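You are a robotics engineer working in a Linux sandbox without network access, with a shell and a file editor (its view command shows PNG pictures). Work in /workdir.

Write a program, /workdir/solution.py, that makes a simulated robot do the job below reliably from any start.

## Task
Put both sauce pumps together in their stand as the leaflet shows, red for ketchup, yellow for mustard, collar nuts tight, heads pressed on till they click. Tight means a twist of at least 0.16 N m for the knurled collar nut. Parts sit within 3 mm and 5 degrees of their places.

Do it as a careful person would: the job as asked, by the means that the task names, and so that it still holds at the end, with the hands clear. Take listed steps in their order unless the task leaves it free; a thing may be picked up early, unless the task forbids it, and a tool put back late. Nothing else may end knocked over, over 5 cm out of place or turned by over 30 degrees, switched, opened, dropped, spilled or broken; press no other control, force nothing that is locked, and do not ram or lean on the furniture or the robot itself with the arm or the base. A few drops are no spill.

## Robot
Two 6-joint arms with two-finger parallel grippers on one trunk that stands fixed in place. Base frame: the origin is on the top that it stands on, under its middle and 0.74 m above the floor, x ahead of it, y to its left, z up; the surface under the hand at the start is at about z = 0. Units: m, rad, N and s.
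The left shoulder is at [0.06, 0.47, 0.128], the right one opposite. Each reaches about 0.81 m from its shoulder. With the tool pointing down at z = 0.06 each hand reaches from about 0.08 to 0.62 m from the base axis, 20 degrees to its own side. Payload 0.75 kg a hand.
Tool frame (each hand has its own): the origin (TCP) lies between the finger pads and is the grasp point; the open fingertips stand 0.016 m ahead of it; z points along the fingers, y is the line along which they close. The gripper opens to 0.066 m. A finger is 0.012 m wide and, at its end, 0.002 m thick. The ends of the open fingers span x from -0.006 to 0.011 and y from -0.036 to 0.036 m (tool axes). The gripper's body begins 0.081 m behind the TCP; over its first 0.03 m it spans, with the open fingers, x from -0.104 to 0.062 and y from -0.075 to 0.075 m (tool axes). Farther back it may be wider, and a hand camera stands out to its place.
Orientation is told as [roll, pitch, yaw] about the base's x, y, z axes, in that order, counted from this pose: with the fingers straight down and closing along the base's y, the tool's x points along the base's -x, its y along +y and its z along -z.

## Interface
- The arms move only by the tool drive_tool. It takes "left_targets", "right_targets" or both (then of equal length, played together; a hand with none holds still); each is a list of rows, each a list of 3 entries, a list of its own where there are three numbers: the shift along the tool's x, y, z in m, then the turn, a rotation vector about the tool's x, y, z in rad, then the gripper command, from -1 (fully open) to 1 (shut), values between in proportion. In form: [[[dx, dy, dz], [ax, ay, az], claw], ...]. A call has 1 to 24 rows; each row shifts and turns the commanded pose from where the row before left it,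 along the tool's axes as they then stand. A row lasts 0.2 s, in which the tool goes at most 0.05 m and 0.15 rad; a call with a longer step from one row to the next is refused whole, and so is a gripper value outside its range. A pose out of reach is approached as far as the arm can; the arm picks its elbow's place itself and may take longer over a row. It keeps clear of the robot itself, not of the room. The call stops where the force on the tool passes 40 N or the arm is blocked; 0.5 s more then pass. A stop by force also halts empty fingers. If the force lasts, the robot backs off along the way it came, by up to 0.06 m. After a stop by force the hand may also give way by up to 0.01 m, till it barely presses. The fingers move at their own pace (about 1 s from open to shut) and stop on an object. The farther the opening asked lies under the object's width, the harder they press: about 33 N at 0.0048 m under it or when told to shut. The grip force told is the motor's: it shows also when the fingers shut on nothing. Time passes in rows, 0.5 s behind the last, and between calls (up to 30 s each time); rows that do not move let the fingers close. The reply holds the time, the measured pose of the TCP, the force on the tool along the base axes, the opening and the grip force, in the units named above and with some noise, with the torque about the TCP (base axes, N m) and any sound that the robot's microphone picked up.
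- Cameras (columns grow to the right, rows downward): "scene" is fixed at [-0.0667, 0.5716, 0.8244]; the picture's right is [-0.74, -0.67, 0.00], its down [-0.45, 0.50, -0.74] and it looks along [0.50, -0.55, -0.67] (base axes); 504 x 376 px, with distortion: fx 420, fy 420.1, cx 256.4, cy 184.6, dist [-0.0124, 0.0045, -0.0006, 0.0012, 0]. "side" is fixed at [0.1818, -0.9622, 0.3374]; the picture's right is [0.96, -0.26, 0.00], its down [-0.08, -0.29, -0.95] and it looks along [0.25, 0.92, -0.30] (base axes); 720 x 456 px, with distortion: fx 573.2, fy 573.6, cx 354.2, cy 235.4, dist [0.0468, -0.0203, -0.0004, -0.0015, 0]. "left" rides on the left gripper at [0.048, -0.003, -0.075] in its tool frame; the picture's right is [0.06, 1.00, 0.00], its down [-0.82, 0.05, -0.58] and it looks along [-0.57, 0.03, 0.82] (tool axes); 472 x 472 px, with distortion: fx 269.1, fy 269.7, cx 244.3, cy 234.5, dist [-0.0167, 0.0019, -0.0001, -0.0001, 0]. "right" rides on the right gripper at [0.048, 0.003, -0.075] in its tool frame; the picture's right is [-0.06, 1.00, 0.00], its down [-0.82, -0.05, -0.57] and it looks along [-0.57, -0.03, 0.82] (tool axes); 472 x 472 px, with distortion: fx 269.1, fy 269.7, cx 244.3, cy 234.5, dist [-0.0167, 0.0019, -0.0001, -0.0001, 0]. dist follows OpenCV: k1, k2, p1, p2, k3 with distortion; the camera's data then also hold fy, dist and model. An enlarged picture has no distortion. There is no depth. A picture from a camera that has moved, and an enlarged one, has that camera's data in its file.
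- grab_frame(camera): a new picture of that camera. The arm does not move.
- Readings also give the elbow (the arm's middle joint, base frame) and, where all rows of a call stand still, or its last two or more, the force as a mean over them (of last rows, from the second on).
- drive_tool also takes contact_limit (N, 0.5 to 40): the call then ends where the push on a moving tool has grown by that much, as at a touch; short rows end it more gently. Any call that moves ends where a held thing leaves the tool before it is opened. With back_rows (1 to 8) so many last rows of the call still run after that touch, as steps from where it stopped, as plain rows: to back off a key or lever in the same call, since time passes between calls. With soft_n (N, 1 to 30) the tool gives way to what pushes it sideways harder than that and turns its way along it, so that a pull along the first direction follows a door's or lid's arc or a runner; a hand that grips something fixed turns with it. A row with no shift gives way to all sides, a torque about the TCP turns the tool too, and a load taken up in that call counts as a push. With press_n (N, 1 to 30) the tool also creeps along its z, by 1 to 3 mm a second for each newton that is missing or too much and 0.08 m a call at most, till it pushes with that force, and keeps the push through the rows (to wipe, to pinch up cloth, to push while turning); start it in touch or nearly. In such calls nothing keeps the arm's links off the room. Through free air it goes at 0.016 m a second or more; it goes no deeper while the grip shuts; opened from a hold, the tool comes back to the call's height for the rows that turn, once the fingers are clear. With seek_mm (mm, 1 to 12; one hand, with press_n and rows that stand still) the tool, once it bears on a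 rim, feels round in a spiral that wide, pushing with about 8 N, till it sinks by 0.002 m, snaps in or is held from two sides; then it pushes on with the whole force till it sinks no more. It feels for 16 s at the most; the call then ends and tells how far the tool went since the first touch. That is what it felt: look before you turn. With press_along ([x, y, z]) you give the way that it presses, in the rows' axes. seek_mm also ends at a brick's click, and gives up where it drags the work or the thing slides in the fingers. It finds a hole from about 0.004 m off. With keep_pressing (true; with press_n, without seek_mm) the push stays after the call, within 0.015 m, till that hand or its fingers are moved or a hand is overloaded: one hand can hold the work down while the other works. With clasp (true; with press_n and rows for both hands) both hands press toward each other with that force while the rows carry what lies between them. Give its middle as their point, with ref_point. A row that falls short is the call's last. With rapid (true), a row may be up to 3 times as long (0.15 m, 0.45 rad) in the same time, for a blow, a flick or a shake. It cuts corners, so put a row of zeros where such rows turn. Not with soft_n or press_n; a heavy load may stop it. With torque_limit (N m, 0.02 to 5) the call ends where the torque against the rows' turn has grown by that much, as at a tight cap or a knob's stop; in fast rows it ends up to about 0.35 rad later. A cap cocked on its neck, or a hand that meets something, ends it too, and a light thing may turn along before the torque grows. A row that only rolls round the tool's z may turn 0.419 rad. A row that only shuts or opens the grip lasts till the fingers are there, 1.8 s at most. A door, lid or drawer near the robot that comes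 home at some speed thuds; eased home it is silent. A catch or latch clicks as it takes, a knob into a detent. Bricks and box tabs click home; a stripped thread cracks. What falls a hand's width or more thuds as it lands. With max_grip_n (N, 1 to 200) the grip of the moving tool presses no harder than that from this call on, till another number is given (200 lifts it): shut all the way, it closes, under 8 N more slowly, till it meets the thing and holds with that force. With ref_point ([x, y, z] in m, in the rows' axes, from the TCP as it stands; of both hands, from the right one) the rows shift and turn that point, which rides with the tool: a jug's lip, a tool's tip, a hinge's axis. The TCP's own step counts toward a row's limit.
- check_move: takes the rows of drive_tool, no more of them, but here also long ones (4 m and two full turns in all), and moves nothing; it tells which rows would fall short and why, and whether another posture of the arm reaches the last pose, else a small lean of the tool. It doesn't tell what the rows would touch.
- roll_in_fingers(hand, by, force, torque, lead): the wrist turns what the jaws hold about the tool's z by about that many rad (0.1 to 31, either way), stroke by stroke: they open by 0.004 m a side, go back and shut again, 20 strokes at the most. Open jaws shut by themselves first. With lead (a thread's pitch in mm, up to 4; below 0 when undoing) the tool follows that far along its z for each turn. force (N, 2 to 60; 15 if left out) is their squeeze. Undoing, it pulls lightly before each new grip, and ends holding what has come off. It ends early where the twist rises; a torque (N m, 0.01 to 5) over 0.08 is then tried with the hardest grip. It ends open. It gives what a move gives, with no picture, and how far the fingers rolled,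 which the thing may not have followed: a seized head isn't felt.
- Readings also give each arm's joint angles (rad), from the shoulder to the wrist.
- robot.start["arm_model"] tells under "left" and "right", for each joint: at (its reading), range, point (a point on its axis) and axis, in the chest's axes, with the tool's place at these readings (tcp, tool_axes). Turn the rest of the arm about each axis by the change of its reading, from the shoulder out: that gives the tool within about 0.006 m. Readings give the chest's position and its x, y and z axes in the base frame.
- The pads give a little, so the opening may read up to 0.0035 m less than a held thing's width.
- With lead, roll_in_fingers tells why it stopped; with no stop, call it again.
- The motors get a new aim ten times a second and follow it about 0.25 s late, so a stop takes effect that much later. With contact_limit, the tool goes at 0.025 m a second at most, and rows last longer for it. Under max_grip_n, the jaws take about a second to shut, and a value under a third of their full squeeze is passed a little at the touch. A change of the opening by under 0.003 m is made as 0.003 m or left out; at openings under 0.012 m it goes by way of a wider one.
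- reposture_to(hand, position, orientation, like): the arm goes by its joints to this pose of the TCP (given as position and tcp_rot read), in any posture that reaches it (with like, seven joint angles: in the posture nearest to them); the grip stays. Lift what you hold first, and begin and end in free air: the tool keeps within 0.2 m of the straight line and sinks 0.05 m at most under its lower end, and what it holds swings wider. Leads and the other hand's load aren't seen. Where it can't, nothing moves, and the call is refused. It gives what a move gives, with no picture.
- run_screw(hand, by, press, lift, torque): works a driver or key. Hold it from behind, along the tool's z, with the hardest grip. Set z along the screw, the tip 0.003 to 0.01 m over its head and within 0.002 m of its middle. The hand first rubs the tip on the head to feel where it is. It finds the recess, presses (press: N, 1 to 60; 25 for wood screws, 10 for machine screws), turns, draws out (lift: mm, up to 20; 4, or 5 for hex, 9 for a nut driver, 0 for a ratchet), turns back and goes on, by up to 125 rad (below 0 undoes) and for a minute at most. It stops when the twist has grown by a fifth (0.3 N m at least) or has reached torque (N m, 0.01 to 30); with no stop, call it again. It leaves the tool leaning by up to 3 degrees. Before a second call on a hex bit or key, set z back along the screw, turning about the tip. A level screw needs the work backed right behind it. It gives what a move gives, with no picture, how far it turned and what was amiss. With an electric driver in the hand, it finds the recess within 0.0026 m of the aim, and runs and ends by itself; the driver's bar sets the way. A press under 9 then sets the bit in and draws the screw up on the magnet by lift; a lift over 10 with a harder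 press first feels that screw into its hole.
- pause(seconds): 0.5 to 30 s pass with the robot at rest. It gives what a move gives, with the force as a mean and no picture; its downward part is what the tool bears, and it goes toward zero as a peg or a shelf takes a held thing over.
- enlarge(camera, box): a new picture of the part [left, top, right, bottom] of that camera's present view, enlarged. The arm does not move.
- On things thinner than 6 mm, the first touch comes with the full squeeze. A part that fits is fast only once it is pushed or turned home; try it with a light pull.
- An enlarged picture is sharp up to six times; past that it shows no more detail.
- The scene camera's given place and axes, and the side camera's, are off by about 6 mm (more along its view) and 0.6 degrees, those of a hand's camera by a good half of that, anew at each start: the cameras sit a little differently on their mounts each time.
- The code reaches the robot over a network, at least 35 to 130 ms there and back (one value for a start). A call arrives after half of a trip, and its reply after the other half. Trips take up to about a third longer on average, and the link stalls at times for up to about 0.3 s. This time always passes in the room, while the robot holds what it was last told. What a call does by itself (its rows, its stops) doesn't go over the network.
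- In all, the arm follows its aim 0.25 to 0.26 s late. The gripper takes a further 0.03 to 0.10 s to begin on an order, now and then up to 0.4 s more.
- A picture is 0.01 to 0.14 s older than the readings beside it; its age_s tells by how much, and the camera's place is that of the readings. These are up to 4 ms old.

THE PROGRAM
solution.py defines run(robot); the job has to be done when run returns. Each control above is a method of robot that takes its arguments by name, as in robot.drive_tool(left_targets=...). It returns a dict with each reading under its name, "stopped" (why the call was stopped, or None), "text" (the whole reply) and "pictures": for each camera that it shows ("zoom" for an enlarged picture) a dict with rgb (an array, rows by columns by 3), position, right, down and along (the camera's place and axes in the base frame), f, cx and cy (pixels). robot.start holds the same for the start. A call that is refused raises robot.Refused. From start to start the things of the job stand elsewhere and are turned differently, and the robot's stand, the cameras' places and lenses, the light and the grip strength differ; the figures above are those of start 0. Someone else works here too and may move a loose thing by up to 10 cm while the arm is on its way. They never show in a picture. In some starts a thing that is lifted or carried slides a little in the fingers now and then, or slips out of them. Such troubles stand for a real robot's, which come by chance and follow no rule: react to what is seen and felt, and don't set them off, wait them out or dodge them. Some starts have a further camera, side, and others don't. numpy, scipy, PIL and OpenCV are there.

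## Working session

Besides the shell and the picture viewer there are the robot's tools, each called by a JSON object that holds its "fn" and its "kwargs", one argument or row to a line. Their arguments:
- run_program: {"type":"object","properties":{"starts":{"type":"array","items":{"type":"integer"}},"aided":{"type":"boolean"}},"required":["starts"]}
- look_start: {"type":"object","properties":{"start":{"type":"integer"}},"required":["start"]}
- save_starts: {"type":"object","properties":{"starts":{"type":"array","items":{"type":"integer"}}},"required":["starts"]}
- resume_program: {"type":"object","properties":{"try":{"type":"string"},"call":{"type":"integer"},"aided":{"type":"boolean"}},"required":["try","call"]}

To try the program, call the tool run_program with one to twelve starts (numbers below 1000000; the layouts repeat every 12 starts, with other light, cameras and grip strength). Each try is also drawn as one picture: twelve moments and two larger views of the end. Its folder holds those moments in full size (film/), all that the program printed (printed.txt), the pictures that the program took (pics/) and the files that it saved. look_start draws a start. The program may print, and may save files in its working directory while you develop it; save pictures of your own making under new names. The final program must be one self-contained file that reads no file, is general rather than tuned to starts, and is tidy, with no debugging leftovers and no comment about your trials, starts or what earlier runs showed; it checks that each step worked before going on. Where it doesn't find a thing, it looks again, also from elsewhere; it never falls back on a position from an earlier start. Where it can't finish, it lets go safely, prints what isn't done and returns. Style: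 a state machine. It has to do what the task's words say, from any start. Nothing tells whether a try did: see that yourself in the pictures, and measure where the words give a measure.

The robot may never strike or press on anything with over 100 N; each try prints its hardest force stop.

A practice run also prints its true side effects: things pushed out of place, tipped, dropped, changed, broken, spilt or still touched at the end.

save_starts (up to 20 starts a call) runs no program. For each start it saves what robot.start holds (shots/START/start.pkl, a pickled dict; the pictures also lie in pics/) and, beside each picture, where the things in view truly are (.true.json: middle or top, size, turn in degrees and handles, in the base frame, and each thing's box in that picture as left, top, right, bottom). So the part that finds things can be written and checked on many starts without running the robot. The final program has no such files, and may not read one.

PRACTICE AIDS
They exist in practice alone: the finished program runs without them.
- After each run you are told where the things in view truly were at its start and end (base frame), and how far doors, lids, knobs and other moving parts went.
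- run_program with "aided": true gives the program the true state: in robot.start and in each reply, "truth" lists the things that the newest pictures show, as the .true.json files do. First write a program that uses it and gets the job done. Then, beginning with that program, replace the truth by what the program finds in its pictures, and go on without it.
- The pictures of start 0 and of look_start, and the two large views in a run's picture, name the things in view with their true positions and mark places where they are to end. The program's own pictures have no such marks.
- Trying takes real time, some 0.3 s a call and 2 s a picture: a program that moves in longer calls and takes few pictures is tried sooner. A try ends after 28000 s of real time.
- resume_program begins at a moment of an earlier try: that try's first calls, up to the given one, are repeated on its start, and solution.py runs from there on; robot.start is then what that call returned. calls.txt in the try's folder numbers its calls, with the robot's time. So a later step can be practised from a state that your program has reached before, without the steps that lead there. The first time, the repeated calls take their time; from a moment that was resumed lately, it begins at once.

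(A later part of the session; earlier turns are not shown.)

```bash
cd /workdir && cat src/00_head.py src/10_geometry.py src/20_kinematics.py src/30_shapes.py
```

```text
"""Twin sauce pump: puts both pumps together in their stand, in the leaflet's order.

The hand cameras find each part by fitting a model of its edges.  A Kalman filter joins these
fits into one map of the parts and learns on the way how far each arm truly lies from its
readings.  A state machine (class Job) picks, carries, sets in and checks one part after another.
Lengths are in m and angles in rad unless a name says otherwise.
"""
import contextlib
import itertools
import math
from typing import NamedTuple

import cv2
import numpy as np
from scipy.spatial.transform import Rotation

MM = 0.001
DEG = math.pi / 180
X, Y, Z = np.eye(3)


class Trouble(Exception):
    """A step did not work; the text tells what was found."""


class NoWay(Trouble):
    """An arm can't get there; it has not moved."""


class Lost(Trouble):
    """A thing is not where the map has it."""

    def __init__(self, thing):
        super().__init__(f"{thing} is not where it was")
        self.thing = thing
# ---------------------------------------------------------------- rigid motions (4 x 4 matrices)

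def first(entries):
    return entries[0]


def norm(v):
    return float(np.linalg.norm(v))


def unit(v):
    return np.asarray(v, float) / max(norm(v), 1e-12)


def wrap(angle, period=2 * math.pi):
    return (angle + period / 2) % period - period / 2


def skew(v):
    return np.array([[0, -v[2], v[1]], [v[2], 0, -v[0]], [-v[1], v[0], 0]])


def rot(vector):
    return cv2.Rodrigues(np.asarray(vector, float))[0]


def rotvec(matrix):
    return Rotation.from_matrix(matrix[:3, :3]).as_rotvec()


def pose(point=(0, 0, 0), axes=np.eye(3)):
    out = np.eye(4)
    out[:3, :3], out[:3, 3] = axes, point
    return out


def flat(x=0.0, y=0.0, z=0.0, yaw=0.0):
    return pose((x, y, z), rot(Z * yaw))


def inv(frame):
    return pose(-frame[:3, :3].T @ frame[:3, 3], frame[:3, :3].T)


def apply(frame, points):
    return np.asarray(points) @ frame[:3, :3].T + frame[:3, 3]


def nudge(frame, step):
    """The frame shifted by step[:3] and turned about its own origin by step[3:], in outer axes."""
    return pose(frame[:3, 3] + step[:3], rot(step[3:]) @ frame[:3, :3])


def between(start, end):
    """The step that nudges start onto end."""
    return np.r_[end[:3, 3] - start[:3, 3], rotvec(end[:3, :3] @ start[:3, :3].T)]


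def shifted(frame, shift):
    return pose(frame[:3, 3] + shift, frame[:3, :3])


def lever(offset):
    """Turns a step of a frame into the step of a point fixed to it at this offset."""
    out = np.eye(6)
    out[:3, 3:] = -skew(offset)
    return out


def both(axes):
    return np.kron(np.eye(2), axes[:3, :3])


def spread(*sigmas):
    return np.diag(np.square(sigmas))


def heading(vector):
    return math.atan2(vector[1], vector[0])


def lean(frame):
    """How far the frame's z is from straight up."""
    return math.acos(min(1.0, frame[2, 2]))


def pointing(direction):
    """Axes whose z runs this way."""
    return rot(unit(np.cross(Z, direction)) * math.acos(unit(direction)[2]))


DOWN = np.diag([-1.0, 1.0, -1.0])


def tool_axes(azimuth, tilt=0.0):
    """Fingers down, leaning by tilt toward azimuth; the camera looks that way too."""
    return rot(Z * azimuth) @ rot(-Y * tilt) @ DOWN
# ---------------------------------------------------------------- one arm's joints

class Chain:
    """Six joints: waist, shoulder, elbow and a wrist whose three axes meet in one point."""

    def __init__(self, model, chest):
        self.used = [i for i, axis in enumerate(model["axis"]) if any(axis)]
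        self.limits = np.array(model["range"])[self.used]
        self.axes = np.array([unit(model["axis"][i]) for i in self.used])
        self.points = np.array(model["point"])[self.used] + chest
        self.tool = pose(np.add(model["tcp"], chest), Rotation.from_matrix(np.transpose(model["tool_axes"])).as_matrix())
        axes, self.points, self.tool = self.links(-np.array(model["at"])[self.used])
        self.axes = np.round(axes)
        self.signs = self.axes.sum(1)
        self.shoulder, elbow, self.wrist = self.points[[1, 2, 4]]
        self.upper, self.fore = elbow - self.shoulder, self.wrist - elbow
        self.span = norm(self.upper) + norm(self.fore)

    def links(self, joints):
        """Every joint's axis and place, and the tool's pose."""
        frame, axes, points = np.eye(4), [], []
        for axis, point, angle in zip(self.axes, self.points, joints):
            axes.append(frame[:3, :3] @ axis)
            points.append(apply(frame, point))
            turn = rot(axis * angle)
            frame = frame @ pose(point - turn @ point, turn)
        return np.array(axes), np.array(points), frame @ self.tool

    def forward(self, joints):
        return self.links(joints)[2]

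    def inverse(self, goal):
        """Joints for a tool pose with the elbow up and the wrist unflipped; None if out of reach."""
        motion = goal @ inv(self.tool)
        to_wrist = apply(motion, self.wrist) - self.shoulder
        a, b, c = norm(self.upper), norm(self.fore), norm(to_wrist)
        if not abs(a - b) + 0.05 < c < a + b - 0.002:
            return None
        waist = heading(to_wrist)
        rise = math.atan2(to_wrist[2], math.hypot(*to_wrist[:2]))
        upper = rise + math.acos((a * a + c * c - b * b) / (2 * a * c))
        fore = rise - math.acos((b * b + c * c - a * a) / (2 * b * c))
        shoulder = math.atan2(self.upper[2], self.upper[0]) - upper
        elbow = math.atan2(self.fore[2], self.fore[0]) - fore - shoulder
        hand = (rot(Z * waist) @ rot(Y * (shoulder + elbow))).T @ motion[:3, :3]
        along = int(np.argmax(abs(self.axes[3])))
        angles = Rotation.from_matrix(hand).as_euler("XYX" if along == 0 else "ZYZ")
        return np.r_[waist, shoulder, elbow, angles] * self.signs

    def slope(self, joints):
        """The tool's step for each joint's turn."""
        axes, points, tool = self.links(joints)
        return np.r_[np.cross(axes, tool[:3, 3] - points).T, axes.T]

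    def loads(self, joints):
        """About the torque (N m) that the arm's weight puts on each joint."""
        axes, points, tool = self.links(joints)
        masses = [(0.8, (points[1] + points[2]) / 2, 2), (0.7, (points[2] + points[4]) / 2, 3),
                  (0.9, apply(tool, (0, 0, -0.11)), 6)]
        loads = np.zeros(6)
        for mass, centre, carriers in masses:
            arms = centre - points[:carriers]
            loads[:carriers] += 9.81 * mass * (axes[:carriers, 1] * arms[:, 0] - axes[:carriers, 0] * arms[:, 1])
        return loads

    def stretch(self, joints):
        """The wrist's distance from the shoulder, as a share of the most."""
        return norm(self.upper + rot(self.axes[2] * joints[2]) @ self.fore) / self.span

    def allows(self, joints):
        """Whether the joints are clear of their ends and neither elbow nor wrist is nearly straight."""
        inside = (joints > self.limits[:, 0] + 0.08).all() and (joints < self.limits[:, 1] - 0.08).all()
        return inside and self.stretch(joints) < 0.985 and joints[4] > 0.25
# ---------------------------------------------------------------- the parts' shapes (given in mm)

def steps(low, high, pitch):
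    return np.linspace(low, high, max(2, int(math.ceil((high - low) / pitch)) + 1))


def grid(*ranges):
    return np.array(list(itertools.product(*ranges)), float)


def circle(count):
    angles = np.linspace(0, 2 * math.pi, count, endpoint=False)
    return np.c_[np.cos(angles), np.sin(angles), np.zeros(count)]


class Shape:
    """Edges and coloured spots to match in pictures, and solids that hide things and must not be touched."""

    def __init__(self):
        self.points, self.tangents, self.cloud = np.zeros((3, 0, 3))
        self.tubes, self.balls, self.boxes, self.drums, self.spots = [], [], [], [], []

    def paint(self, colour, points):
        """Marks points of this colour; None stands for the pump's own."""
        self.spots += [(np.multiply(point, MM), colour) for point in points]

    def curve(self, points, tangents):
        self.points = np.r_[self.points, np.asarray(points) * MM]
        self.tangents = np.r_[self.tangents, np.broadcast_to(tangents, np.shape(points))]

    def line(self, start, end, count):
        way = np.subtract(end, start)
        self.curve(start + (np.arange(count)[:, None] + 0.5) / count * way, unit(way))

    def rectangle(self, xs, ys, z, pitch, corner=0.0):
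        for y in ys:
            self.line((xs[0] + corner, y, z), (xs[1] - corner, y, z), round((xs[1] - xs[0]) / pitch))
        for x in xs:
            self.line((x, ys[0] + corner, z), (x, ys[1] - corner, z), round((ys[1] - ys[0]) / pitch))

    def square(self, half, z, pitch, corner=0.0):
        self.rectangle((-half, half), (-half, half), z, pitch, corner)

    def ring(self, radius, z, count):
        self.curve(circle(count) * radius + Z * z, np.cross(Z, circle(count)))

    def tube(self, start, end, radius, count):
        self.tubes.append((np.multiply(start, MM), np.multiply(end, MM), radius * MM, count))

    def box(self, xs, ys, zs):
        self.boxes.append(np.sort([xs, ys, zs]).T * MM)
        xs, ys, zs = (steps(low, high, 8 * MM) for low, high in self.boxes[-1].T)
        self.cloud = np.r_[self.cloud, grid(xs, ys, zs[-1:]), grid(xs[[0, -1]], ys[[0, -1]], zs[:-1])]

    def drum(self, radius, low, high):
        self.drums.append(np.multiply((radius, low, high), MM))
        rings = [circle(8 + int(radius / 1.5)) * radius + Z * z for z in steps(low, high, 10)]
        self.cloud = np.r_[self.cloud, np.concatenate(rings + [[Z * high]]) * MM]

    def bounds(self):
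        """Boxes round all the solids."""
        return np.array(self.boxes + [[(-r, -r, low), (r, r, high)] for r, low, high in self.drums])

    def edges(self, eye):
        """Points and tangents of all edges, with the outlines of round parts as seen from eye."""
        points, tangents = [self.points], [self.tangents]
        for start, end, radius, count in self.tubes:
            axis = unit(end - start)
            sight = eye - start - axis * ((eye - start) @ axis)
            near = min(radius / norm(sight), 0.999)
            side = np.cross(axis, unit(sight)) * math.sqrt(1 - near * near)
            middle = start + (np.arange(count)[:, None] + 0.5) / count * (end - start) + radius * near * unit(sight)
            points += [middle + radius * side, middle - radius * side]
            tangents.append(np.tile(axis, (2 * count, 1)))
        for centre, radius, count in self.balls:
            sight, near = unit(eye - centre), radius / norm(eye - centre)
            across = unit(np.cross(sight, (0.6, 0.8, 0)))
            spokes = circle(count)[:, :2] @ [across, np.cross(sight, across)]
            points.append(centre + radius * (near * sight + math.sqrt(1 - near * near) * spokes))
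            tangents.append(np.cross(sight, spokes))
        return np.concatenate(points), np.concatenate(tangents)

    def hides(self, points, eye, skin=0.4 * MM):
        """Which of the points lie behind a solid, seen from eye."""
        ray = eye - points
        ray = np.where(abs(ray) < 1e-9, 1e-9, ray)
        hidden = np.zeros(len(points), bool)
        for low, high in self.boxes:
            a, b = (low + skin - points) / ray, (high - skin - points) / ray
            hidden |= np.maximum(np.minimum(a, b).max(1), 0) < np.minimum(np.maximum(a, b).min(1), 1)
        for radius, low, high in self.drums:
            square, mixed = (ray[:, :2] ** 2).sum(1), (ray[:, :2] * points[:, :2]).sum(1)
            root = np.sqrt(np.maximum(mixed ** 2 - square * ((points[:, :2] ** 2).sum(1) - (radius - skin) ** 2), 0))
            a, b = (low + skin - points[:, 2]) / ray[:, 2], (high - skin - points[:, 2]) / ray[:, 2]
            enter = np.maximum.reduce([(-mixed - root) / square, np.minimum(a, b), 0 * a])
            leave = np.minimum.reduce([(-mixed + root) / square, np.maximum(a, b), 1 + 0 * a])
            hidden |= enter < leave
        return hidden


BAY_X = {"red": -56.1, "yellow": 56.1}
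BAY_Y, BAY_FLOOR = 9.4, 8.5


def stand_shape():
    shape = Shape()
    shape.rectangle((-112, 112), (-65.5, 65.5), BAY_FLOOR, 7)
    shape.box((-112, 112), (-65.5, 65.5), (0, BAY_FLOOR))
    for colour, x in BAY_X.items():
        shape.paint(colour, grid((x - 28, x, x + 28), (-56, -45), [BAY_FLOOR]))
        for half in (38.5, 42.3):
            shape.rectangle((x - half, x + half), (BAY_Y - half, BAY_Y + half), 41, 7)
        shape.rectangle((x - 36.8, x + 36.8), (-61.1, -39.7), BAY_FLOOR, 5)
        front = BAY_Y - 42.3
        shape.line((x - 37.1, front, 12.8), (x + 37.1, front, 12.8), 12)
        for side in (-1, 1):
            shape.line((x + side * 37.1, front, 12.8), (x + side * 37.1, front, 40.2), 5)
            shape.box((x + side * 38.5, x + side * 42.3), (BAY_Y - 42.3, BAY_Y + 42.3), (0, 41))
            shape.box((x - 42.3, x + 42.3), (BAY_Y + side * 38.5, BAY_Y + side * 42.3), (0, 41))
    return shape


def rack_shape():
    shape = Shape()
    shape.rectangle((-91.7, 50.4), (-24, 24), 19.5, 4)
    shape.line((90.4, -24, 5), (90.4, 24, 5), 12)
    for y in (-24, 24):
        shape.line((50.4, y, 5), (90.4, y, 5), 10)
        shape.line((-91.7, y, 0), (90.4, y, 0), 24)
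    shape.box((-91.7, 50.4), (-24, 24), (0, 19.5))
    shape.box((50.4, 90.4), (-24, 24), (0, 5))
    return shape


def jar_shape():
    shape = Shape()
    shape.square(37.5, 79.5, 4, corner=6)
    shape.square(34.5, 79.5, 4, corner=6)
    shape.square(37.5, 0.5, 5, corner=6)
    for x, y in grid((-32.5, 32.5), (-32.5, 32.5)):
        shape.tube((x, y, 4), (x, y, 76), 5, 12)
    for side in (-1, 1):
        shape.box((side * 34.5, side * 37.5), (-34, 34), (0, 80))
        shape.box((-34, 34), (side * 34.5, side * 37.5), (0, 80))
    shape.box((-35.5, 35.5), (-35.5, 35.5), (0, 76))
    return shape


def lid_shape():
    shape = Shape()
    shape.square(40, 10.6, 3.5)
    shape.square(40, 7, 7)
    shape.ring(17.1, 27, 30)
    shape.ring(15.3, 27, 30)
    shape.tube((0, 0, 13), (0, 0, 25), 18, 4)
    shape.paint("dark", grid((-30, 30), (-30, 30), [10.6]))
    shape.box((-40, 40), (-40, 40), (7, 10.6))
    shape.box((-33, 33), (-33, 33), (0, 7))
    shape.drum(17.5, 7, 27)
    return shape


def barrel_shape():
    shape = Shape()
    shape.tube((0, 0, 3), (0, 0, 88), 14, 24)
    shape.ring(14, 0.5, 24)
    shape.ring(17.5, 90, 16)
    shape.ring(17.5, 93, 30)
    shape.tube((0, 0, 95), (0, 0, 103), 14, 3)
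    shape.ring(14, 104, 30)
    shape.ring(11.9, 104, 30)
    shape.ring(10.8, 103, 30)
    shape.drum(14, 0, 103)
    shape.drum(17.5, 90, 93)
    return shape


def ball_shape():
    shape = Shape()
    shape.balls.append((np.zeros(3), 7 * MM, 36))
    shape.paint("green", [(0, 0, 6)])
    shape.drum(6, -7, 6)
    return shape


def spring_shape():
    shape = Shape()
    shape.tube((0, 0, 2), (0, 0, 54), 9.75, 20)
    shape.ring(9.75, 55, 30)
    shape.drum(9.75, 0, 56)
    return shape


def piston_shape():
    shape = Shape()
    shape.tube((0, 0, 18), (0, 0, 73), 5.8, 24)
    shape.tube((0, 0, 76), (0, 0, 86), 4.7, 5)
    shape.ring(3.8, 88, 16)
    shape.ring(10.4, 15, 32)
    shape.ring(10.4, 0.3, 32)
    shape.tube((0, 0, 1), (0, 0, 14), 10.4, 6)
    shape.paint(None, [(0, 0, 87)])
    shape.drum(10.4, 0, 15)
    shape.drum(5.8, 15, 74.5)
    shape.drum(4.7, 74.5, 87)
    return shape


def nut_shape():
    shape = Shape()
    shape.ring(20, 26, 48)
    shape.ring(6.6, 26, 36)
    shape.ring(22.7, 0.3, 36)
    shape.tube((0, 0, 3), (0, 0, 20), 23, 6)
    shape.drum(23, 0, 22)
    shape.drum(20, 22, 26)
    return shape


def head_shape():
    shape = Shape()
    shape.ring(15.3, 23.3, 36)
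    shape.ring(15.8, 0.5, 36)
    shape.tube((0, 0, 2), (0, 0, 22), 15.8, 6)
    shape.tube((0, -19, 16), (0, -50, 16), 4.5, 18)
    shape.paint(None, [*(circle(4) * 9 + Z * 23.3), *grid([0], (-24, -34, -44, -52), [20])])
    shape.drum(15.6, 0, 23.3)
    shape.box((-3.3, 3.3), (-59, -16), (12.7, 19.3))
    return shape


def leaflet_shape():
    shape, board = Shape(), pose(axes=rot(X * 60 * DEG))
    shape.rectangle((-212, 212), (7.6, 308), 0, 9)
    for up in (103.5, 190.6, 278):
        shape.line((-203, up, 0), (203, up, 0), 36)
    for x in (-101.4, 0, 101.4):
        shape.line((x, 103.5, 0), (x, 278, 0), 16)
    shape.points, shape.tangents = apply(board, shape.points), apply(board, shape.tangents)
    shape.paint("red", apply(board, [(95, 58, 0), (95, 27, 0), (-60, 30, 0), (-42, 86, 0), (-178, 220, 0)]))
    shape.paint("yellow", apply(board, [(155, 58, 0), (155, 27, 0), (-8, 28, 0), (-6, 82, 0), (-137, 212, 0)]))
    shape.box((-212, 212), (0, 170), (0, 4))
    shape.boxes += [np.array([(-212, 0.58 * z + 13, z), (212, 0.58 * z + 28, z + 20)]) * MM for z in range(6, 250, 20)]
    shape.cloud = np.r_[shape.cloud[::5], apply(board, grid(steps(-216, 216, 14), steps(0, 312, 14), [4]) * MM)]
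    return shape


SHAPES = {"stand": stand_shape(), "rack": rack_shape(), "jar": jar_shape(), "lid": lid_shape(),
          "barrel": barrel_shape(), "ball": ball_shape(), "spring": spring_shape(),
          "piston": piston_shape(), "nut": nut_shape(), "head": head_shape(), "leaflet": leaflet_shape()}

FINGER_TIP = 16 * MM
FINGER_SLABS = [((8, 16), (-5, 9.5), 5.5), ((0, 8), (-8, 11), 9), ((-14, 0), (-13, 14), 15),
                ((-34, -14), (-22, 20), 26), ((-81, -34), (-34, 27), 28)]
HAND_BOXES = [((-31, 31), (-81, 81), (-116, -76)), ((34, 70), (-24, 24), (-104, -66)),
              ((-126, -31), (-31, 31), (-151, -80)), ((-45, 45), (-45, 45), (-235, -110))]


def finger_shape(opening):
    """Both fingers in the tool's frame."""
    shape, half = Shape(), opening / MM / 2
    for side in (-1, 1):
        inner, outer = np.array([-2.18, side * half, 16]), np.array([7.76, side * (half + 1.83), 16])
        shape.line(inner, (7.76, side * half, 16), 10)
        shape.line(inner, inner + np.array([-0.359, side * 0.1, -1]) * 45, 24)
        shape.line(outer, outer + np.array([0.205, side * 0.42, -1]) * 26, 16)
    return shape


def limb(start, end, radius):
    """A round solid between two points of the room, and its pose."""
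    shape = Shape()
    shape.drums.append((radius, 0.0, norm(end - start)))
    return shape, pose(start, pointing(end - start))


def hand_boxes(opening):
    """Boxes round the fingers, the gripper's body and its cameras, in the tool's frame."""
    half = opening / MM / 2
    fingers = [(xs, (side * half, side * (half + thick)), zs) for zs, xs, thick in FINGER_SLABS for side in (-1, 1)]
    return np.sort(fingers + HAND_BOXES).transpose(0, 2, 1) * MM
```

```bash
cd /workdir && cat src/40_atlas.py src/50_vision.py src/60_arm.py
```

```text
# ---------------------------------------------------------------- the map

class Atlas:
    """One Kalman filter over the errors of every pose and of both arms."""

    def __init__(self):
        self.cov, self.members = np.zeros((0, 0)), []

    def enrol(self, member, cov):
        size = len(self.cov)
        self.cov = np.pad(self.cov, (0, len(cov)))
        self.cov[size:, size:] = cov
        self.members.append(member)
        return slice(size, size + len(cov))

    def fade(self, at, keep, fresh):
        """Scales these errors by keep and adds new ones."""
        self.cov[at] *= keep
        self.cov[:, at] *= keep
        self.cov[at, at] += fresh

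    def save(self):
        return self.cov.copy(), [dict(vars(member)) for member in self.members]

    def restore(self, saved):
        self.cov = saved[0].copy()
        for member, state in zip(self.members, saved[1]):
            vars(member).update(state)

    def doubt(self, slope):
        return slope @ self.cov @ slope.T

    def correct(self, slope, information, pull):
        """Takes in a measurement of slope @ errors, given in information form."""
        shared = self.cov @ slope.T
        gain = shared @ np.linalg.inv(np.eye(len(slope)) + information @ slope @ shared)
        self.cov -= gain @ information @ shared.T
        self.cov = (self.cov + self.cov.T) / 2
        step = gain @ pull
        for member in self.members:
            member.absorb(step[member.at])


class Body:
    """A pose that hangs on a parent: another body, an arm, or the table (None)."""

    def __init__(self, atlas, parent, local, cov):
        self.atlas, self.parent, self.local = atlas, parent, local
        self.at = atlas.enrol(self, cov)

    def absorb(self, step):
        self.local = nudge(self.local, step)

    @property
    def pose(self):
        return self.parent.pose @ self.local if self.parent else self.local

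    def slope(self):
        """How the pose in the room depends on the atlas's errors."""
        if self.parent:
            base = self.parent.pose
            slope = lever(base[:3, :3] @ self.local[:3, 3]) @ self.parent.slope()
        else:
            base, slope = np.eye(4), np.zeros((6, len(self.atlas.cov)))
        slope[:, self.at] += both(base)
        return slope

    def seen_from(self, other):
        """The pose in the other's frame, and its slope."""
        here, there = self.pose, other.pose
        return inv(there) @ here, both(there).T @ (self.slope() - lever(here[:3, 3] - there[:3, 3]) @ other.slope())

    def settle(self, parent, local, cov):
        """Starts afresh on a new parent."""
        self.parent, self.local = parent, local
        self.atlas.fade(self.at, 0.0, cov)

    def loosen(self, cov):
        self.atlas.fade(self.at, 1.0, cov)


class Thing(Body):
    """A part, a rack, the stand or the leaflet; its origin is the middle of its foot (of a ball, its centre)."""

    def __init__(self, atlas, kind, colour=None):
        super().__init__(atlas, None, np.eye(4), np.zeros((6, 6)))
        self.kind, self.colour, self.shape = kind, colour, SHAPES[kind]
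        self.home, self.play, self.firm = None, None, False

    def __str__(self):
        return f"the {self.colour} pump's {self.kind}" if self.colour else f"the {self.kind}"

    def lineage(self):
        """What it rests in, from the lowest up, and itself."""
        return (self.parent.lineage() if isinstance(self.parent, Thing) else []) + [self]

    def family(self):
        """Itself and all that rests in it."""
        return [thing for thing in self.atlas.members if isinstance(thing, Thing) and self in thing.lineage()]

    def slack(self):
        """How far it may have moved unnoticed: on the table, in a seat or in the fingers."""
        if self.parent is None:
            return sliding(8 * MM, 6 * DEG)
        return loose(4 * MM, 6 * DEG) if isinstance(self.parent, Thing) else pinched(5 * MM, 8 * DEG)

    def rest_in(self, parent, home, play):
        """Puts it in a seat, where it has this much play."""
        self.home, self.play = home, play
        self.settle(parent, home, play)

    def shake(self, keep=0.6):
        """After a touch it may have slid on the table, or within its play."""
        if self.parent is None:
            self.loosen(sliding(1 * MM, 0.5 * DEG))
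        else:
            self.local = nudge(self.home, keep * between(self.home, self.local))
            self.atlas.fade(self.at, keep, self.play * (1 - keep ** 2))


def sliding(shift, turn):
    return spread(shift, shift, 0, 0, 0, turn)


def on_table(shift, turn):
    return spread(shift, shift, 0.2 * MM, 0.1 * DEG, 0.1 * DEG, turn)


def pinched(shift, turn):
    """How a thing gives between two flat pads."""
    return spread(shift, shift / 6, shift, turn / 5, turn, turn / 5)


def loose(shift, turn):
    return spread(shift, shift, shift, turn, turn, turn)
# ---------------------------------------------------------------- fitting shapes to pictures

BINS = 8


def picture_pose(picture):
    axes = np.transpose([picture["right"], picture["down"], picture["along"]])
    return pose(picture["position"], Rotation.from_matrix(axes).as_matrix())


def direction_bin(vectors):
    return np.round(np.arctan2(vectors[..., 1], vectors[..., 0]) * BINS / math.pi).astype(int) % BINS


class Lens:
    """A pinhole camera's picture plane."""

    def __init__(self, picture):
        self.focal, self.centre = picture["f"], np.array([picture["cx"], picture["cy"]])
        self.size = np.array(np.shape(picture["rgb"])[1::-1])

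    def project(self, points):
        return points[..., :2] / np.maximum(points[..., 2:], 1e-3) * self.focal + self.centre

    def shows(self, points, border=3):
        spots = self.project(points)
        return (points[..., 2] > 0.02) & (spots > border).all(-1) & (spots < self.size - 1 - border).all(-1)

    def rays(self, spots):
        spots = (np.asarray(spots, float) - self.centre) / self.focal
        return np.concatenate([spots, np.ones_like(spots[..., :1])], -1)

    def trace(self, frame, points, tangents):
        """For edge points of a thing at frame: spots, normals, and the spots' slopes for a step of the frame."""
        placed = apply(frame, points)
        depth = np.maximum(placed[:, 2:], 1e-3)
        by_shift = np.zeros((len(points), 2, 3))
        by_shift[:, 0, 0] = by_shift[:, 1, 1] = 1
        by_shift[:, :, 2] = -placed[:, :2] / depth
        by_shift *= (self.focal / depth)[:, None]
        by_turn = np.cross((placed - frame[:3, 3])[:, None], by_shift)
        along = np.einsum("nij,nj->ni", by_shift, tangents @ frame[:3, :3].T)
        normals = along[:, ::-1] * (-1, 1) / (np.linalg.norm(along, axis=1, keepdims=True) + 1e-9)
        return self.project(placed), normals, np.concatenate([by_shift, by_turn], 2)


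class View(Lens):
    """An undistorted picture with its gradients and, per direction, the distance to the nearest edge."""

    def __init__(self, picture, camera):
        super().__init__(picture)
        self.camera, self.rgb = camera, np.asarray(picture["rgb"], np.uint8)
        smooth = cv2.GaussianBlur(self.rgb.astype(np.float32), (0, 0), 0.9)
        level = cv2.GaussianBlur(smooth.mean(2), (0, 0), 5)[..., None] + 30
        self.gx, self.gy = (cv2.Sobel(smooth, cv2.CV_32F, *order, scale=1 / 8) / level for order in ((1, 0), (0, 1)))
        xx, xy, yy = ((a * b).sum(2) for a, b in ((self.gx, self.gx), (self.gx, self.gy), (self.gy, self.gy)))
        self.faint = max(0.014, 2.5 * float(np.percentile(np.sqrt(xx + yy), 30)))
        scale = 100 * math.sqrt(3) / self.faint
        scaled = [np.clip(g * scale, -32000, 32000).astype(np.int16) for g in (self.gx, self.gy)]
        edges = cv2.Canny(*scaled, 100, 180, L2gradient=True) > 0
        turn = np.arctan2(2 * xy, xx - yy) / 2 * BINS / math.pi
        blanks = [(~edges | (abs(wrap(turn - k, BINS)) > 0.95)).astype(np.uint8) for k in range(BINS)]
        self.distance = np.minimum([cv2.distanceTransform(blank, cv2.DIST_L2, 3) for blank in blanks], 999).astype(np.float16)
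        red, green, blue = smooth.transpose(2, 0, 1) + 4
        table = np.median(smooth[:self.size[1] // 3].sum(2))
        self.colours = {"red": (red > 1.6 * green) & (red > 1.6 * blue),
                        "yellow": (green > 1.9 * blue) & (red > green) & (red < 1.6 * green),
                        "green": (green > 1.25 * red) & (green > 1.1 * blue),
                        "dark": smooth.sum(2) < 0.75 * table}

    def pixels(self, spots):
        return tuple(np.clip(np.rint(spots[..., i]).astype(np.intp), 0, self.size[i] - 1) for i in (1, 0))

    def nearness(self, spots, bins, reach):
        """1 on an edge of the right direction, falling to 0 beyond reach pixels."""
        y, x = self.pixels(spots)
        return np.exp(-0.5 * np.square(np.minimum(self.distance[bins, y, x].astype(np.float32) / reach, 9)))

    def crossings(self, spots, normals, reach):
        """How far along each normal the likeliest edge lies, and how clear it is (0 to 1)."""
        offsets = np.arange(-reach - 0.5, reach + 0.6, 0.5)
        places = (spots[:, None] + offsets[:, None] * normals[:, None]).astype(np.float32)
        gx, gy = (cv2.remap(g, places, None, cv2.INTER_LINEAR) for g in (self.gx, self.gy))
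        nx, ny = normals[:, None, :1], normals[:, None, 1:]
        profile = np.linalg.norm(gx * nx + gy * ny, axis=2) - np.linalg.norm(gx * ny - gy * nx, axis=2)
        middle = profile[:, 1:-1]
        peaks = (middle >= profile[:, :-2]) & (middle > profile[:, 2:]) & (middle > self.faint)
        merit = peaks * np.sqrt(np.clip(middle, 0, 8 * self.faint)) * np.exp(-0.5 * (offsets[1:-1] / (0.6 * reach)) ** 2)
        rows, best = np.arange(len(spots)), merit.argmax(1) + 1
        before, peak, after = (profile[rows, best + k] for k in (-1, 0, 1))
        found = merit.max(1) > 0
        offset = offsets[best] + 0.25 * (before - after) / np.minimum(before - 2 * peak + after, -1e-9)
        return np.where(found, offset, 0), found * np.clip(peak / (2.5 * self.faint), 0, 1)


class Camera(Body):
    """A camera on an arm's hand, or in the room."""

    ON_HAND = spread(3.5 * MM, 3.5 * MM, 5.5 * MM, 0.5 * DEG, 0.5 * DEG, 0.5 * DEG)
    IN_ROOM = loose(8 * MM, 0.6 * DEG)

    def __init__(self, robot, atlas, name, arm=None):
        picture = robot.start["pictures"][name]
        self.robot, self.name, self.lens, self.mount = robot, name, Lens(picture), picture_pose(picture)
        if arm:
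            self.mount = inv(arm.chain.forward(arm.joints)) @ self.mount
        super().__init__(atlas, arm, self.mount, self.ON_HAND if arm else self.IN_ROOM)

    def view(self, box=None):
        """A new view of this part of its picture."""
        box = [0, 0, *self.lens.size] if box is None else box
        picture = self.robot.enlarge(camera=self.name, box=[int(edge) for edge in box])["pictures"]["zoom"]
        if self.parent:
            self.parent.place(self.parent.joints, picture_pose(picture) @ inv(self.mount))
        return View(picture, self)


class Fit:
    """The step, likely under cov, that lays a thing's visible edges best onto a view's edges."""

    SCATTER = 1.2
    FLOOR = spread(0.1 * MM, 0.1 * MM, 0.2 * MM, 0.15 * DEG, 0.15 * DEG, 0.1 * DEG)
    SIZE_ERROR = 0.15 * MM

    def __init__(self, view, frame, cov, points, tangents):
        self.view, self.frame, self.points, self.tangents = view, frame, points, tangents
        farther = np.r_[apply(frame, points.mean(0)), 0, 0, 0] * self.SIZE_ERROR / norm(points.std(0))
        floor = self.FLOOR + np.outer(farther, farther) + sliding(0.3 * frame[2, 3] / view.focal, 0)
        self.cov = cov + floor
        self.prior = np.linalg.inv(self.cov)
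        _, self.quality, self.step, information, pull = max(map(self.refine, self.search()), key=lambda fit: fit[0])
        soften = np.linalg.inv(np.eye(6) + information @ floor)
        self.information, self.pull = soften @ information, soften @ pull
        self.surprise = math.sqrt(self.step @ self.prior @ self.step)

    def search(self):
        """A few different good steps, found by annealing a cloud of guesses."""
        thin = slice(None, None, 1 + len(self.points) // 160)
        spots, normals, slopes = self.view.trace(self.frame, self.points[thin], self.tangents[thin])
        across, bins = np.einsum("ni,nij->nj", normals, slopes), direction_bin(normals)
        stiffness = across.T @ across / len(across)
        self.blur = math.sqrt(np.trace(stiffness @ self.cov))
        reach = max(1.5, 0.4 * self.blur)
        random = np.random.default_rng(0)
        guesses = random.standard_normal((2000 if reach > 3 else 500, 6)) @ np.linalg.cholesky(self.cov).T * 1.3
        guesses[0] = 0
        while True:
            moved = spots + (guesses @ slopes.reshape(-1, 6).T).reshape(len(guesses), -1, 2)
            merit = self.view.nearness(moved, bins, reach).mean(1) - 0.004 * ((guesses @ self.prior) * guesses).sum(1)
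            ranked = guesses[np.argsort(-merit)[:300]]
            last, reach = reach < 1.3, max(1.2, 0.7 * reach)
            kept = self.distinct(ranked, stiffness, 1.5 if last else 0.7 * reach, 3 if last else 24)
            if last:
                return kept
            jitter = np.linalg.cholesky(np.linalg.inv(2 * self.prior + 3 * stiffness / reach ** 2))
            guesses = np.r_[kept, np.repeat(kept, 30, 0) + random.standard_normal((30 * len(kept), 6)) @ jitter.T]

    @staticmethod
    def distinct(ranked, stiffness, apart, count):
        kept = []
        while len(ranked) and len(kept) < count:
            kept.append(ranked[0])
            gaps = ranked - ranked[0]
            ranked = ranked[((gaps @ stiffness) * gaps).sum(1) > apart ** 2]
        return np.array(kept)

    def refine(self, step):
        """Robust least squares from this step: merit, quality, step, information and pull."""
        for reach in (4, 3, 3, 2, 2, 2):
            spots, normals, slopes = self.view.trace(nudge(self.frame, step), self.points, self.tangents)
            across = np.einsum("ni,nij->nj", normals, slopes)
            offsets, clear = self.view.crossings(spots, normals, reach)
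            weights = clear / (1 + (offsets / (0.4 * reach)) ** 2) / self.SCATTER ** 2
            information = across.T @ (across * weights[:, None])
            pull = across.T @ (weights * (offsets + across @ step))
            step = np.linalg.solve(information + self.prior, pull)
        quality = float(np.mean(np.minimum(2 * clear, 1) * np.exp(-0.5 * (offsets / 1.2) ** 2)))
        return quality - 0.004 * step @ self.prior @ step, quality, step, information, pull
# ---------------------------------------------------------------- one arm

class Arm:
    """Moves one arm by its joints, against their friction, and knows where its tool truly is."""

    ERRORS = spread(*[2 * DEG] * 3, *[4 * DEG] * 3, *[0.004, 0.006, 0.02, 0.02], *[2 * MM] * 3, *[0.4 * DEG] * 3)
    STRAY = loose(0.7 * MM, 0.15 * DEG)
    SAG = np.array([0, 0.0033, 0.0005, 0.003, 0.003, 0])
    FRICTION = np.array([0.0018, 0.003, 0.002, 0.002, 0.002, 0.0015])
    FRICTION_BY_LOAD = 0.0013
    STIFFNESS = 280.0
    OPEN = 66 * MM

    def __init__(self, robot, atlas, side):
        self.robot, self.atlas, self.side, self.heard = robot, atlas, side, ""
        start = robot.start
        self.chain = Chain(start["arm_model"][side], np.array(start["chest position"]))
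        self.errors = np.zeros(22)
        self.at = atlas.enrol(self, np.pad(self.ERRORS, (0, 6)) + np.pad(self.STRAY, (16, 0)))
        self.joints = np.array(start[side + "_joint angles"])[self.chain.used]
        self.read(start)
        self.camera = Camera(robot, atlas, side, self)
        self.command, self.claw, self.held = self.joints.copy(), -1.0, None
        self.way, self.slip = np.zeros(6), -self.SAG * self.chain.loads(self.joints)

    # Where the tool truly is.

    def read(self, reply):
        self.reply, self.opening = reply, reply[self.side + "_grip_width"]
        self.heard += str(reply.get("heard", ""))
        axes = Rotation.from_euler("xyz", reply[self.side + "_tcp_rot"]).as_matrix() @ DOWN
        self.place(np.array(reply[self.side + "_joint angles"])[self.chain.used], pose(reply[self.side + "_position"], axes))

    def place(self, near, reading):
        """Takes the joints next to near that give this reading of the tool's pose."""
        self.stand_at(near + np.linalg.lstsq(self.chain.slope(near), between(self.chain.forward(near), reading), 0.01)[0])

    def stand_at(self, joints):
        """Reckons with these joint readings; the part of the error that goes with the posture fades."""
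        way = norm(joints - self.joints)
        keep = math.exp(-way / 0.5) * (0.93 if way > 0.003 else 1)
        self.atlas.fade(slice(self.at.stop - 6, self.at.stop), keep, self.STRAY * (1 - keep ** 2))
        self.errors = np.r_[self.errors[:16], self.errors[16:] * keep]
        self.joints = joints
        self.pose = self.tool_at(joints)

    def absorb(self, step):
        self.errors = self.errors + step
        self.pose = self.tool_at(self.joints)

    def bend(self, joints):
        return self.errors[:6] + self.chain.loads(joints) * np.r_[0, self.errors[6:10], 0]

    def drift(self, frame):
        return lever(frame[:3, 3] - self.chain.shoulder) @ self.errors[10:16] + self.errors[16:]

    def tool_at(self, joints):
        frame = self.chain.forward(joints + self.bend(joints))
        return nudge(frame, self.drift(frame))

    def joints_for(self, goal):
        """The joint readings that put the tool truly at goal; None where the arm can't work."""
        joints = self.chain.inverse(nudge(goal, -self.drift(goal)))
        if joints is None:
            return None
        joints = joints - self.bend(joints)
        return joints if self.chain.allows(joints) else None

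    def slope(self):
        by_joint = self.chain.slope(self.joints + self.bend(self.joints))
        slope = np.zeros((6, len(self.atlas.cov)))
        slope[:, self.at] = np.c_[by_joint, (by_joint * self.chain.loads(self.joints))[:, 1:5],
                                  lever(self.pose[:3, 3] - self.chain.shoulder), np.eye(6)]
        return slope

    def solids(self, camera):
        """Shapes and poses of what may stand in this camera's way."""
        hand = Shape()
        hand.boxes = hand_boxes(self.opening)[:2 * len(FINGER_SLABS) if camera is self.camera else None]
        shoulder, elbow, wrist = self.chain.links(self.joints + self.bend(self.joints))[1][[1, 2, 4]]
        limbs = [limb(shoulder * (1, 1, 0), shoulder, 0.07), limb(shoulder, elbow, 0.035), limb(elbow, wrist, 0.04)]
        return [(hand, self.pose)] + ([] if camera is self.camera else limbs)

    # Moving.  A joint trails its command by its sag and by its friction, which acts against its way.

    def lag(self, joints):
        loads = self.chain.loads(joints)
        return self.slip + self.SAG * loads - self.way * (self.FRICTION + self.FRICTION_BY_LOAD * abs(loads))

    def call(self, rows, **options):
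        for start in range(0, len(rows), 24):
            self.read(self.robot.drive_tool(**{self.side + "_targets": rows[start:start + 24]}, **options))
            if self.reply["stopped"]:
                self.anchor()
                raise Trouble(f"the {self.side} arm was stopped: {self.reply['stopped']}")

    def anchor(self):
        """After a stop, the robot takes the measured pose for its command."""
        self.command, self.slip = self.joints.copy(), np.zeros(6)

    def rows_to(self, command, pace):
        """Rows that take the command there along a line in the joints, easing in and out."""
        probes = [self.chain.forward(self.command + (command - self.command) * k / 8) for k in range(9)]
        hops = np.array([between(a, b) for a, b in zip(probes, probes[1:])])
        count = math.ceil(12 * max(np.linalg.norm(hops[:, :3], axis=1).max() / pace,
                                   np.linalg.norm(hops[:, 3:], axis=1).max() / (3 * pace), 0.01))
        share = np.linspace(0, 1, count + 1)
        frames = [self.chain.forward(self.command + (command - self.command) * s) for s in share ** 2 * (3 - 2 * share)]
        self.command = command
        hops = [inv(a) @ b for a, b in zip(frames, frames[1:])]
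        return [[hop[:3, 3].tolist(), rotvec(hop).tolist(), self.claw] for hop in hops]

    def still(self, count):
        return [[[0.0] * 3, [0.0] * 3, self.claw]] * count

    def drive(self, path, pace=0.02, learn=0.7):
        """Moves through these joint readings, and learns from how far it then trails."""
        rows = []
        for last, joints in zip([self.joints] + path, path):
            self.way = np.clip(self.way + (joints - last) / 0.002, -1, 1)
            rows += self.rows_to(joints - self.lag(joints), pace)
        self.call(rows + self.still(1))
        self.slip += learn * (self.joints - self.command - self.lag(self.joints))

    def line_to(self, goal, pitch=0.015):
        """Joint readings along the straight way to goal."""
        step = between(self.pose, goal)
        count = max(1, math.ceil(norm(step[:3]) / pitch), math.ceil(norm(step[3:]) / 0.2))
        path = [self.joints_for(nudge(self.pose, step * (k + 1) / count)) for k in range(count)]
        if any(joints is None for joints in path):
            raise NoWay(f"the {self.side} arm can't reach there")
        return path

    def move(self, goal, within=3 * MM, tries=4, point=(0, 0, 0)):
        """Goes straight to goal and corrects till this point of the tool is that near sideways."""
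        for attempt in range(tries + 1):
            miss, turn = apply(goal, point) - apply(self.pose, point), between(self.pose, goal)[3:]
            level, square = abs(miss[2]) < within + 0.7 * MM, norm(turn) < 0.3 * DEG + 5 * within
            if norm(miss[:2]) < within and level and square or attempt == tries:
                return norm(miss[:2])
            axes = self.pose[:3, :3] if square and norm(miss) < 4 * MM else goal[:3, :3]
            self.drive(self.line_to(pose(apply(goal, point) - axes @ point, axes)))

    def lower(self, goal, strides, point=(0, 0, 0), give=4 * MM):
        """Goes down on goal's plumb line by these strides; stops where it stays behind by give.

        Returns the height of this point of the tool over its place at goal."""
        def offset():
            return apply(self.pose, point) - apply(goal, point)

        aim, trim, forces = offset()[2], np.zeros(3), []
        for stride in strides:
            before, aim = offset()[2], aim - stride
            self.drive(self.line_to(shifted(goal, Z * aim + trim)), pace=0.008, learn=0.0)
            forces.append(self.reply[self.side + "_force"][2])
            if before - offset()[2] > 0.6 * stride:
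                trim = np.clip(trim - offset() * (0.6, 0.6, 0), -3 * MM, 3 * MM)
            if offset()[2] - aim > (give / 2 if forces[-1] > max(forces[0], 2) + 4 else give):
                break
        height = offset()[2]
        self.drive([self.joints], learn=0.0)
        return height

    def push(self, force):
        """Presses straight down with this much more force on what the fingertips touch; gives the force read."""
        torques = self.chain.slope(self.joints)[2] * -force
        self.call(self.rows_to(self.command + torques / self.STIFFNESS, 0.006) + self.still(2))
        return self.reply.get(self.side + "_mean force", self.reply[self.side + "_force"])[2]

    def roll(self, angle, twist):
        """Screws what lies between the open fingers; tells how far they rolled and whether the twist was reached."""
        self.call(self.still(1), max_grip_n=200)
        lead = math.copysign(3, angle)
        self.read(self.robot.roll_in_fingers(hand=self.side, by=angle, force=15, torque=twist, lead=lead))
        self.anchor()
        rolled, text = self.reply.get("fingers rolled", 0.0), self.reply["text"]
        self.open_to(self.OPEN)
        return rolled, "rose to the torque" in text

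    def open_to(self, opening):
        self.claw = float(np.clip(1 - 2 * opening / self.OPEN, -1, 1))
        self.call(self.still(3))

    def shut(self, force):
        self.claw = 1.0
        self.call(self.still(4), max_grip_n=force)
```

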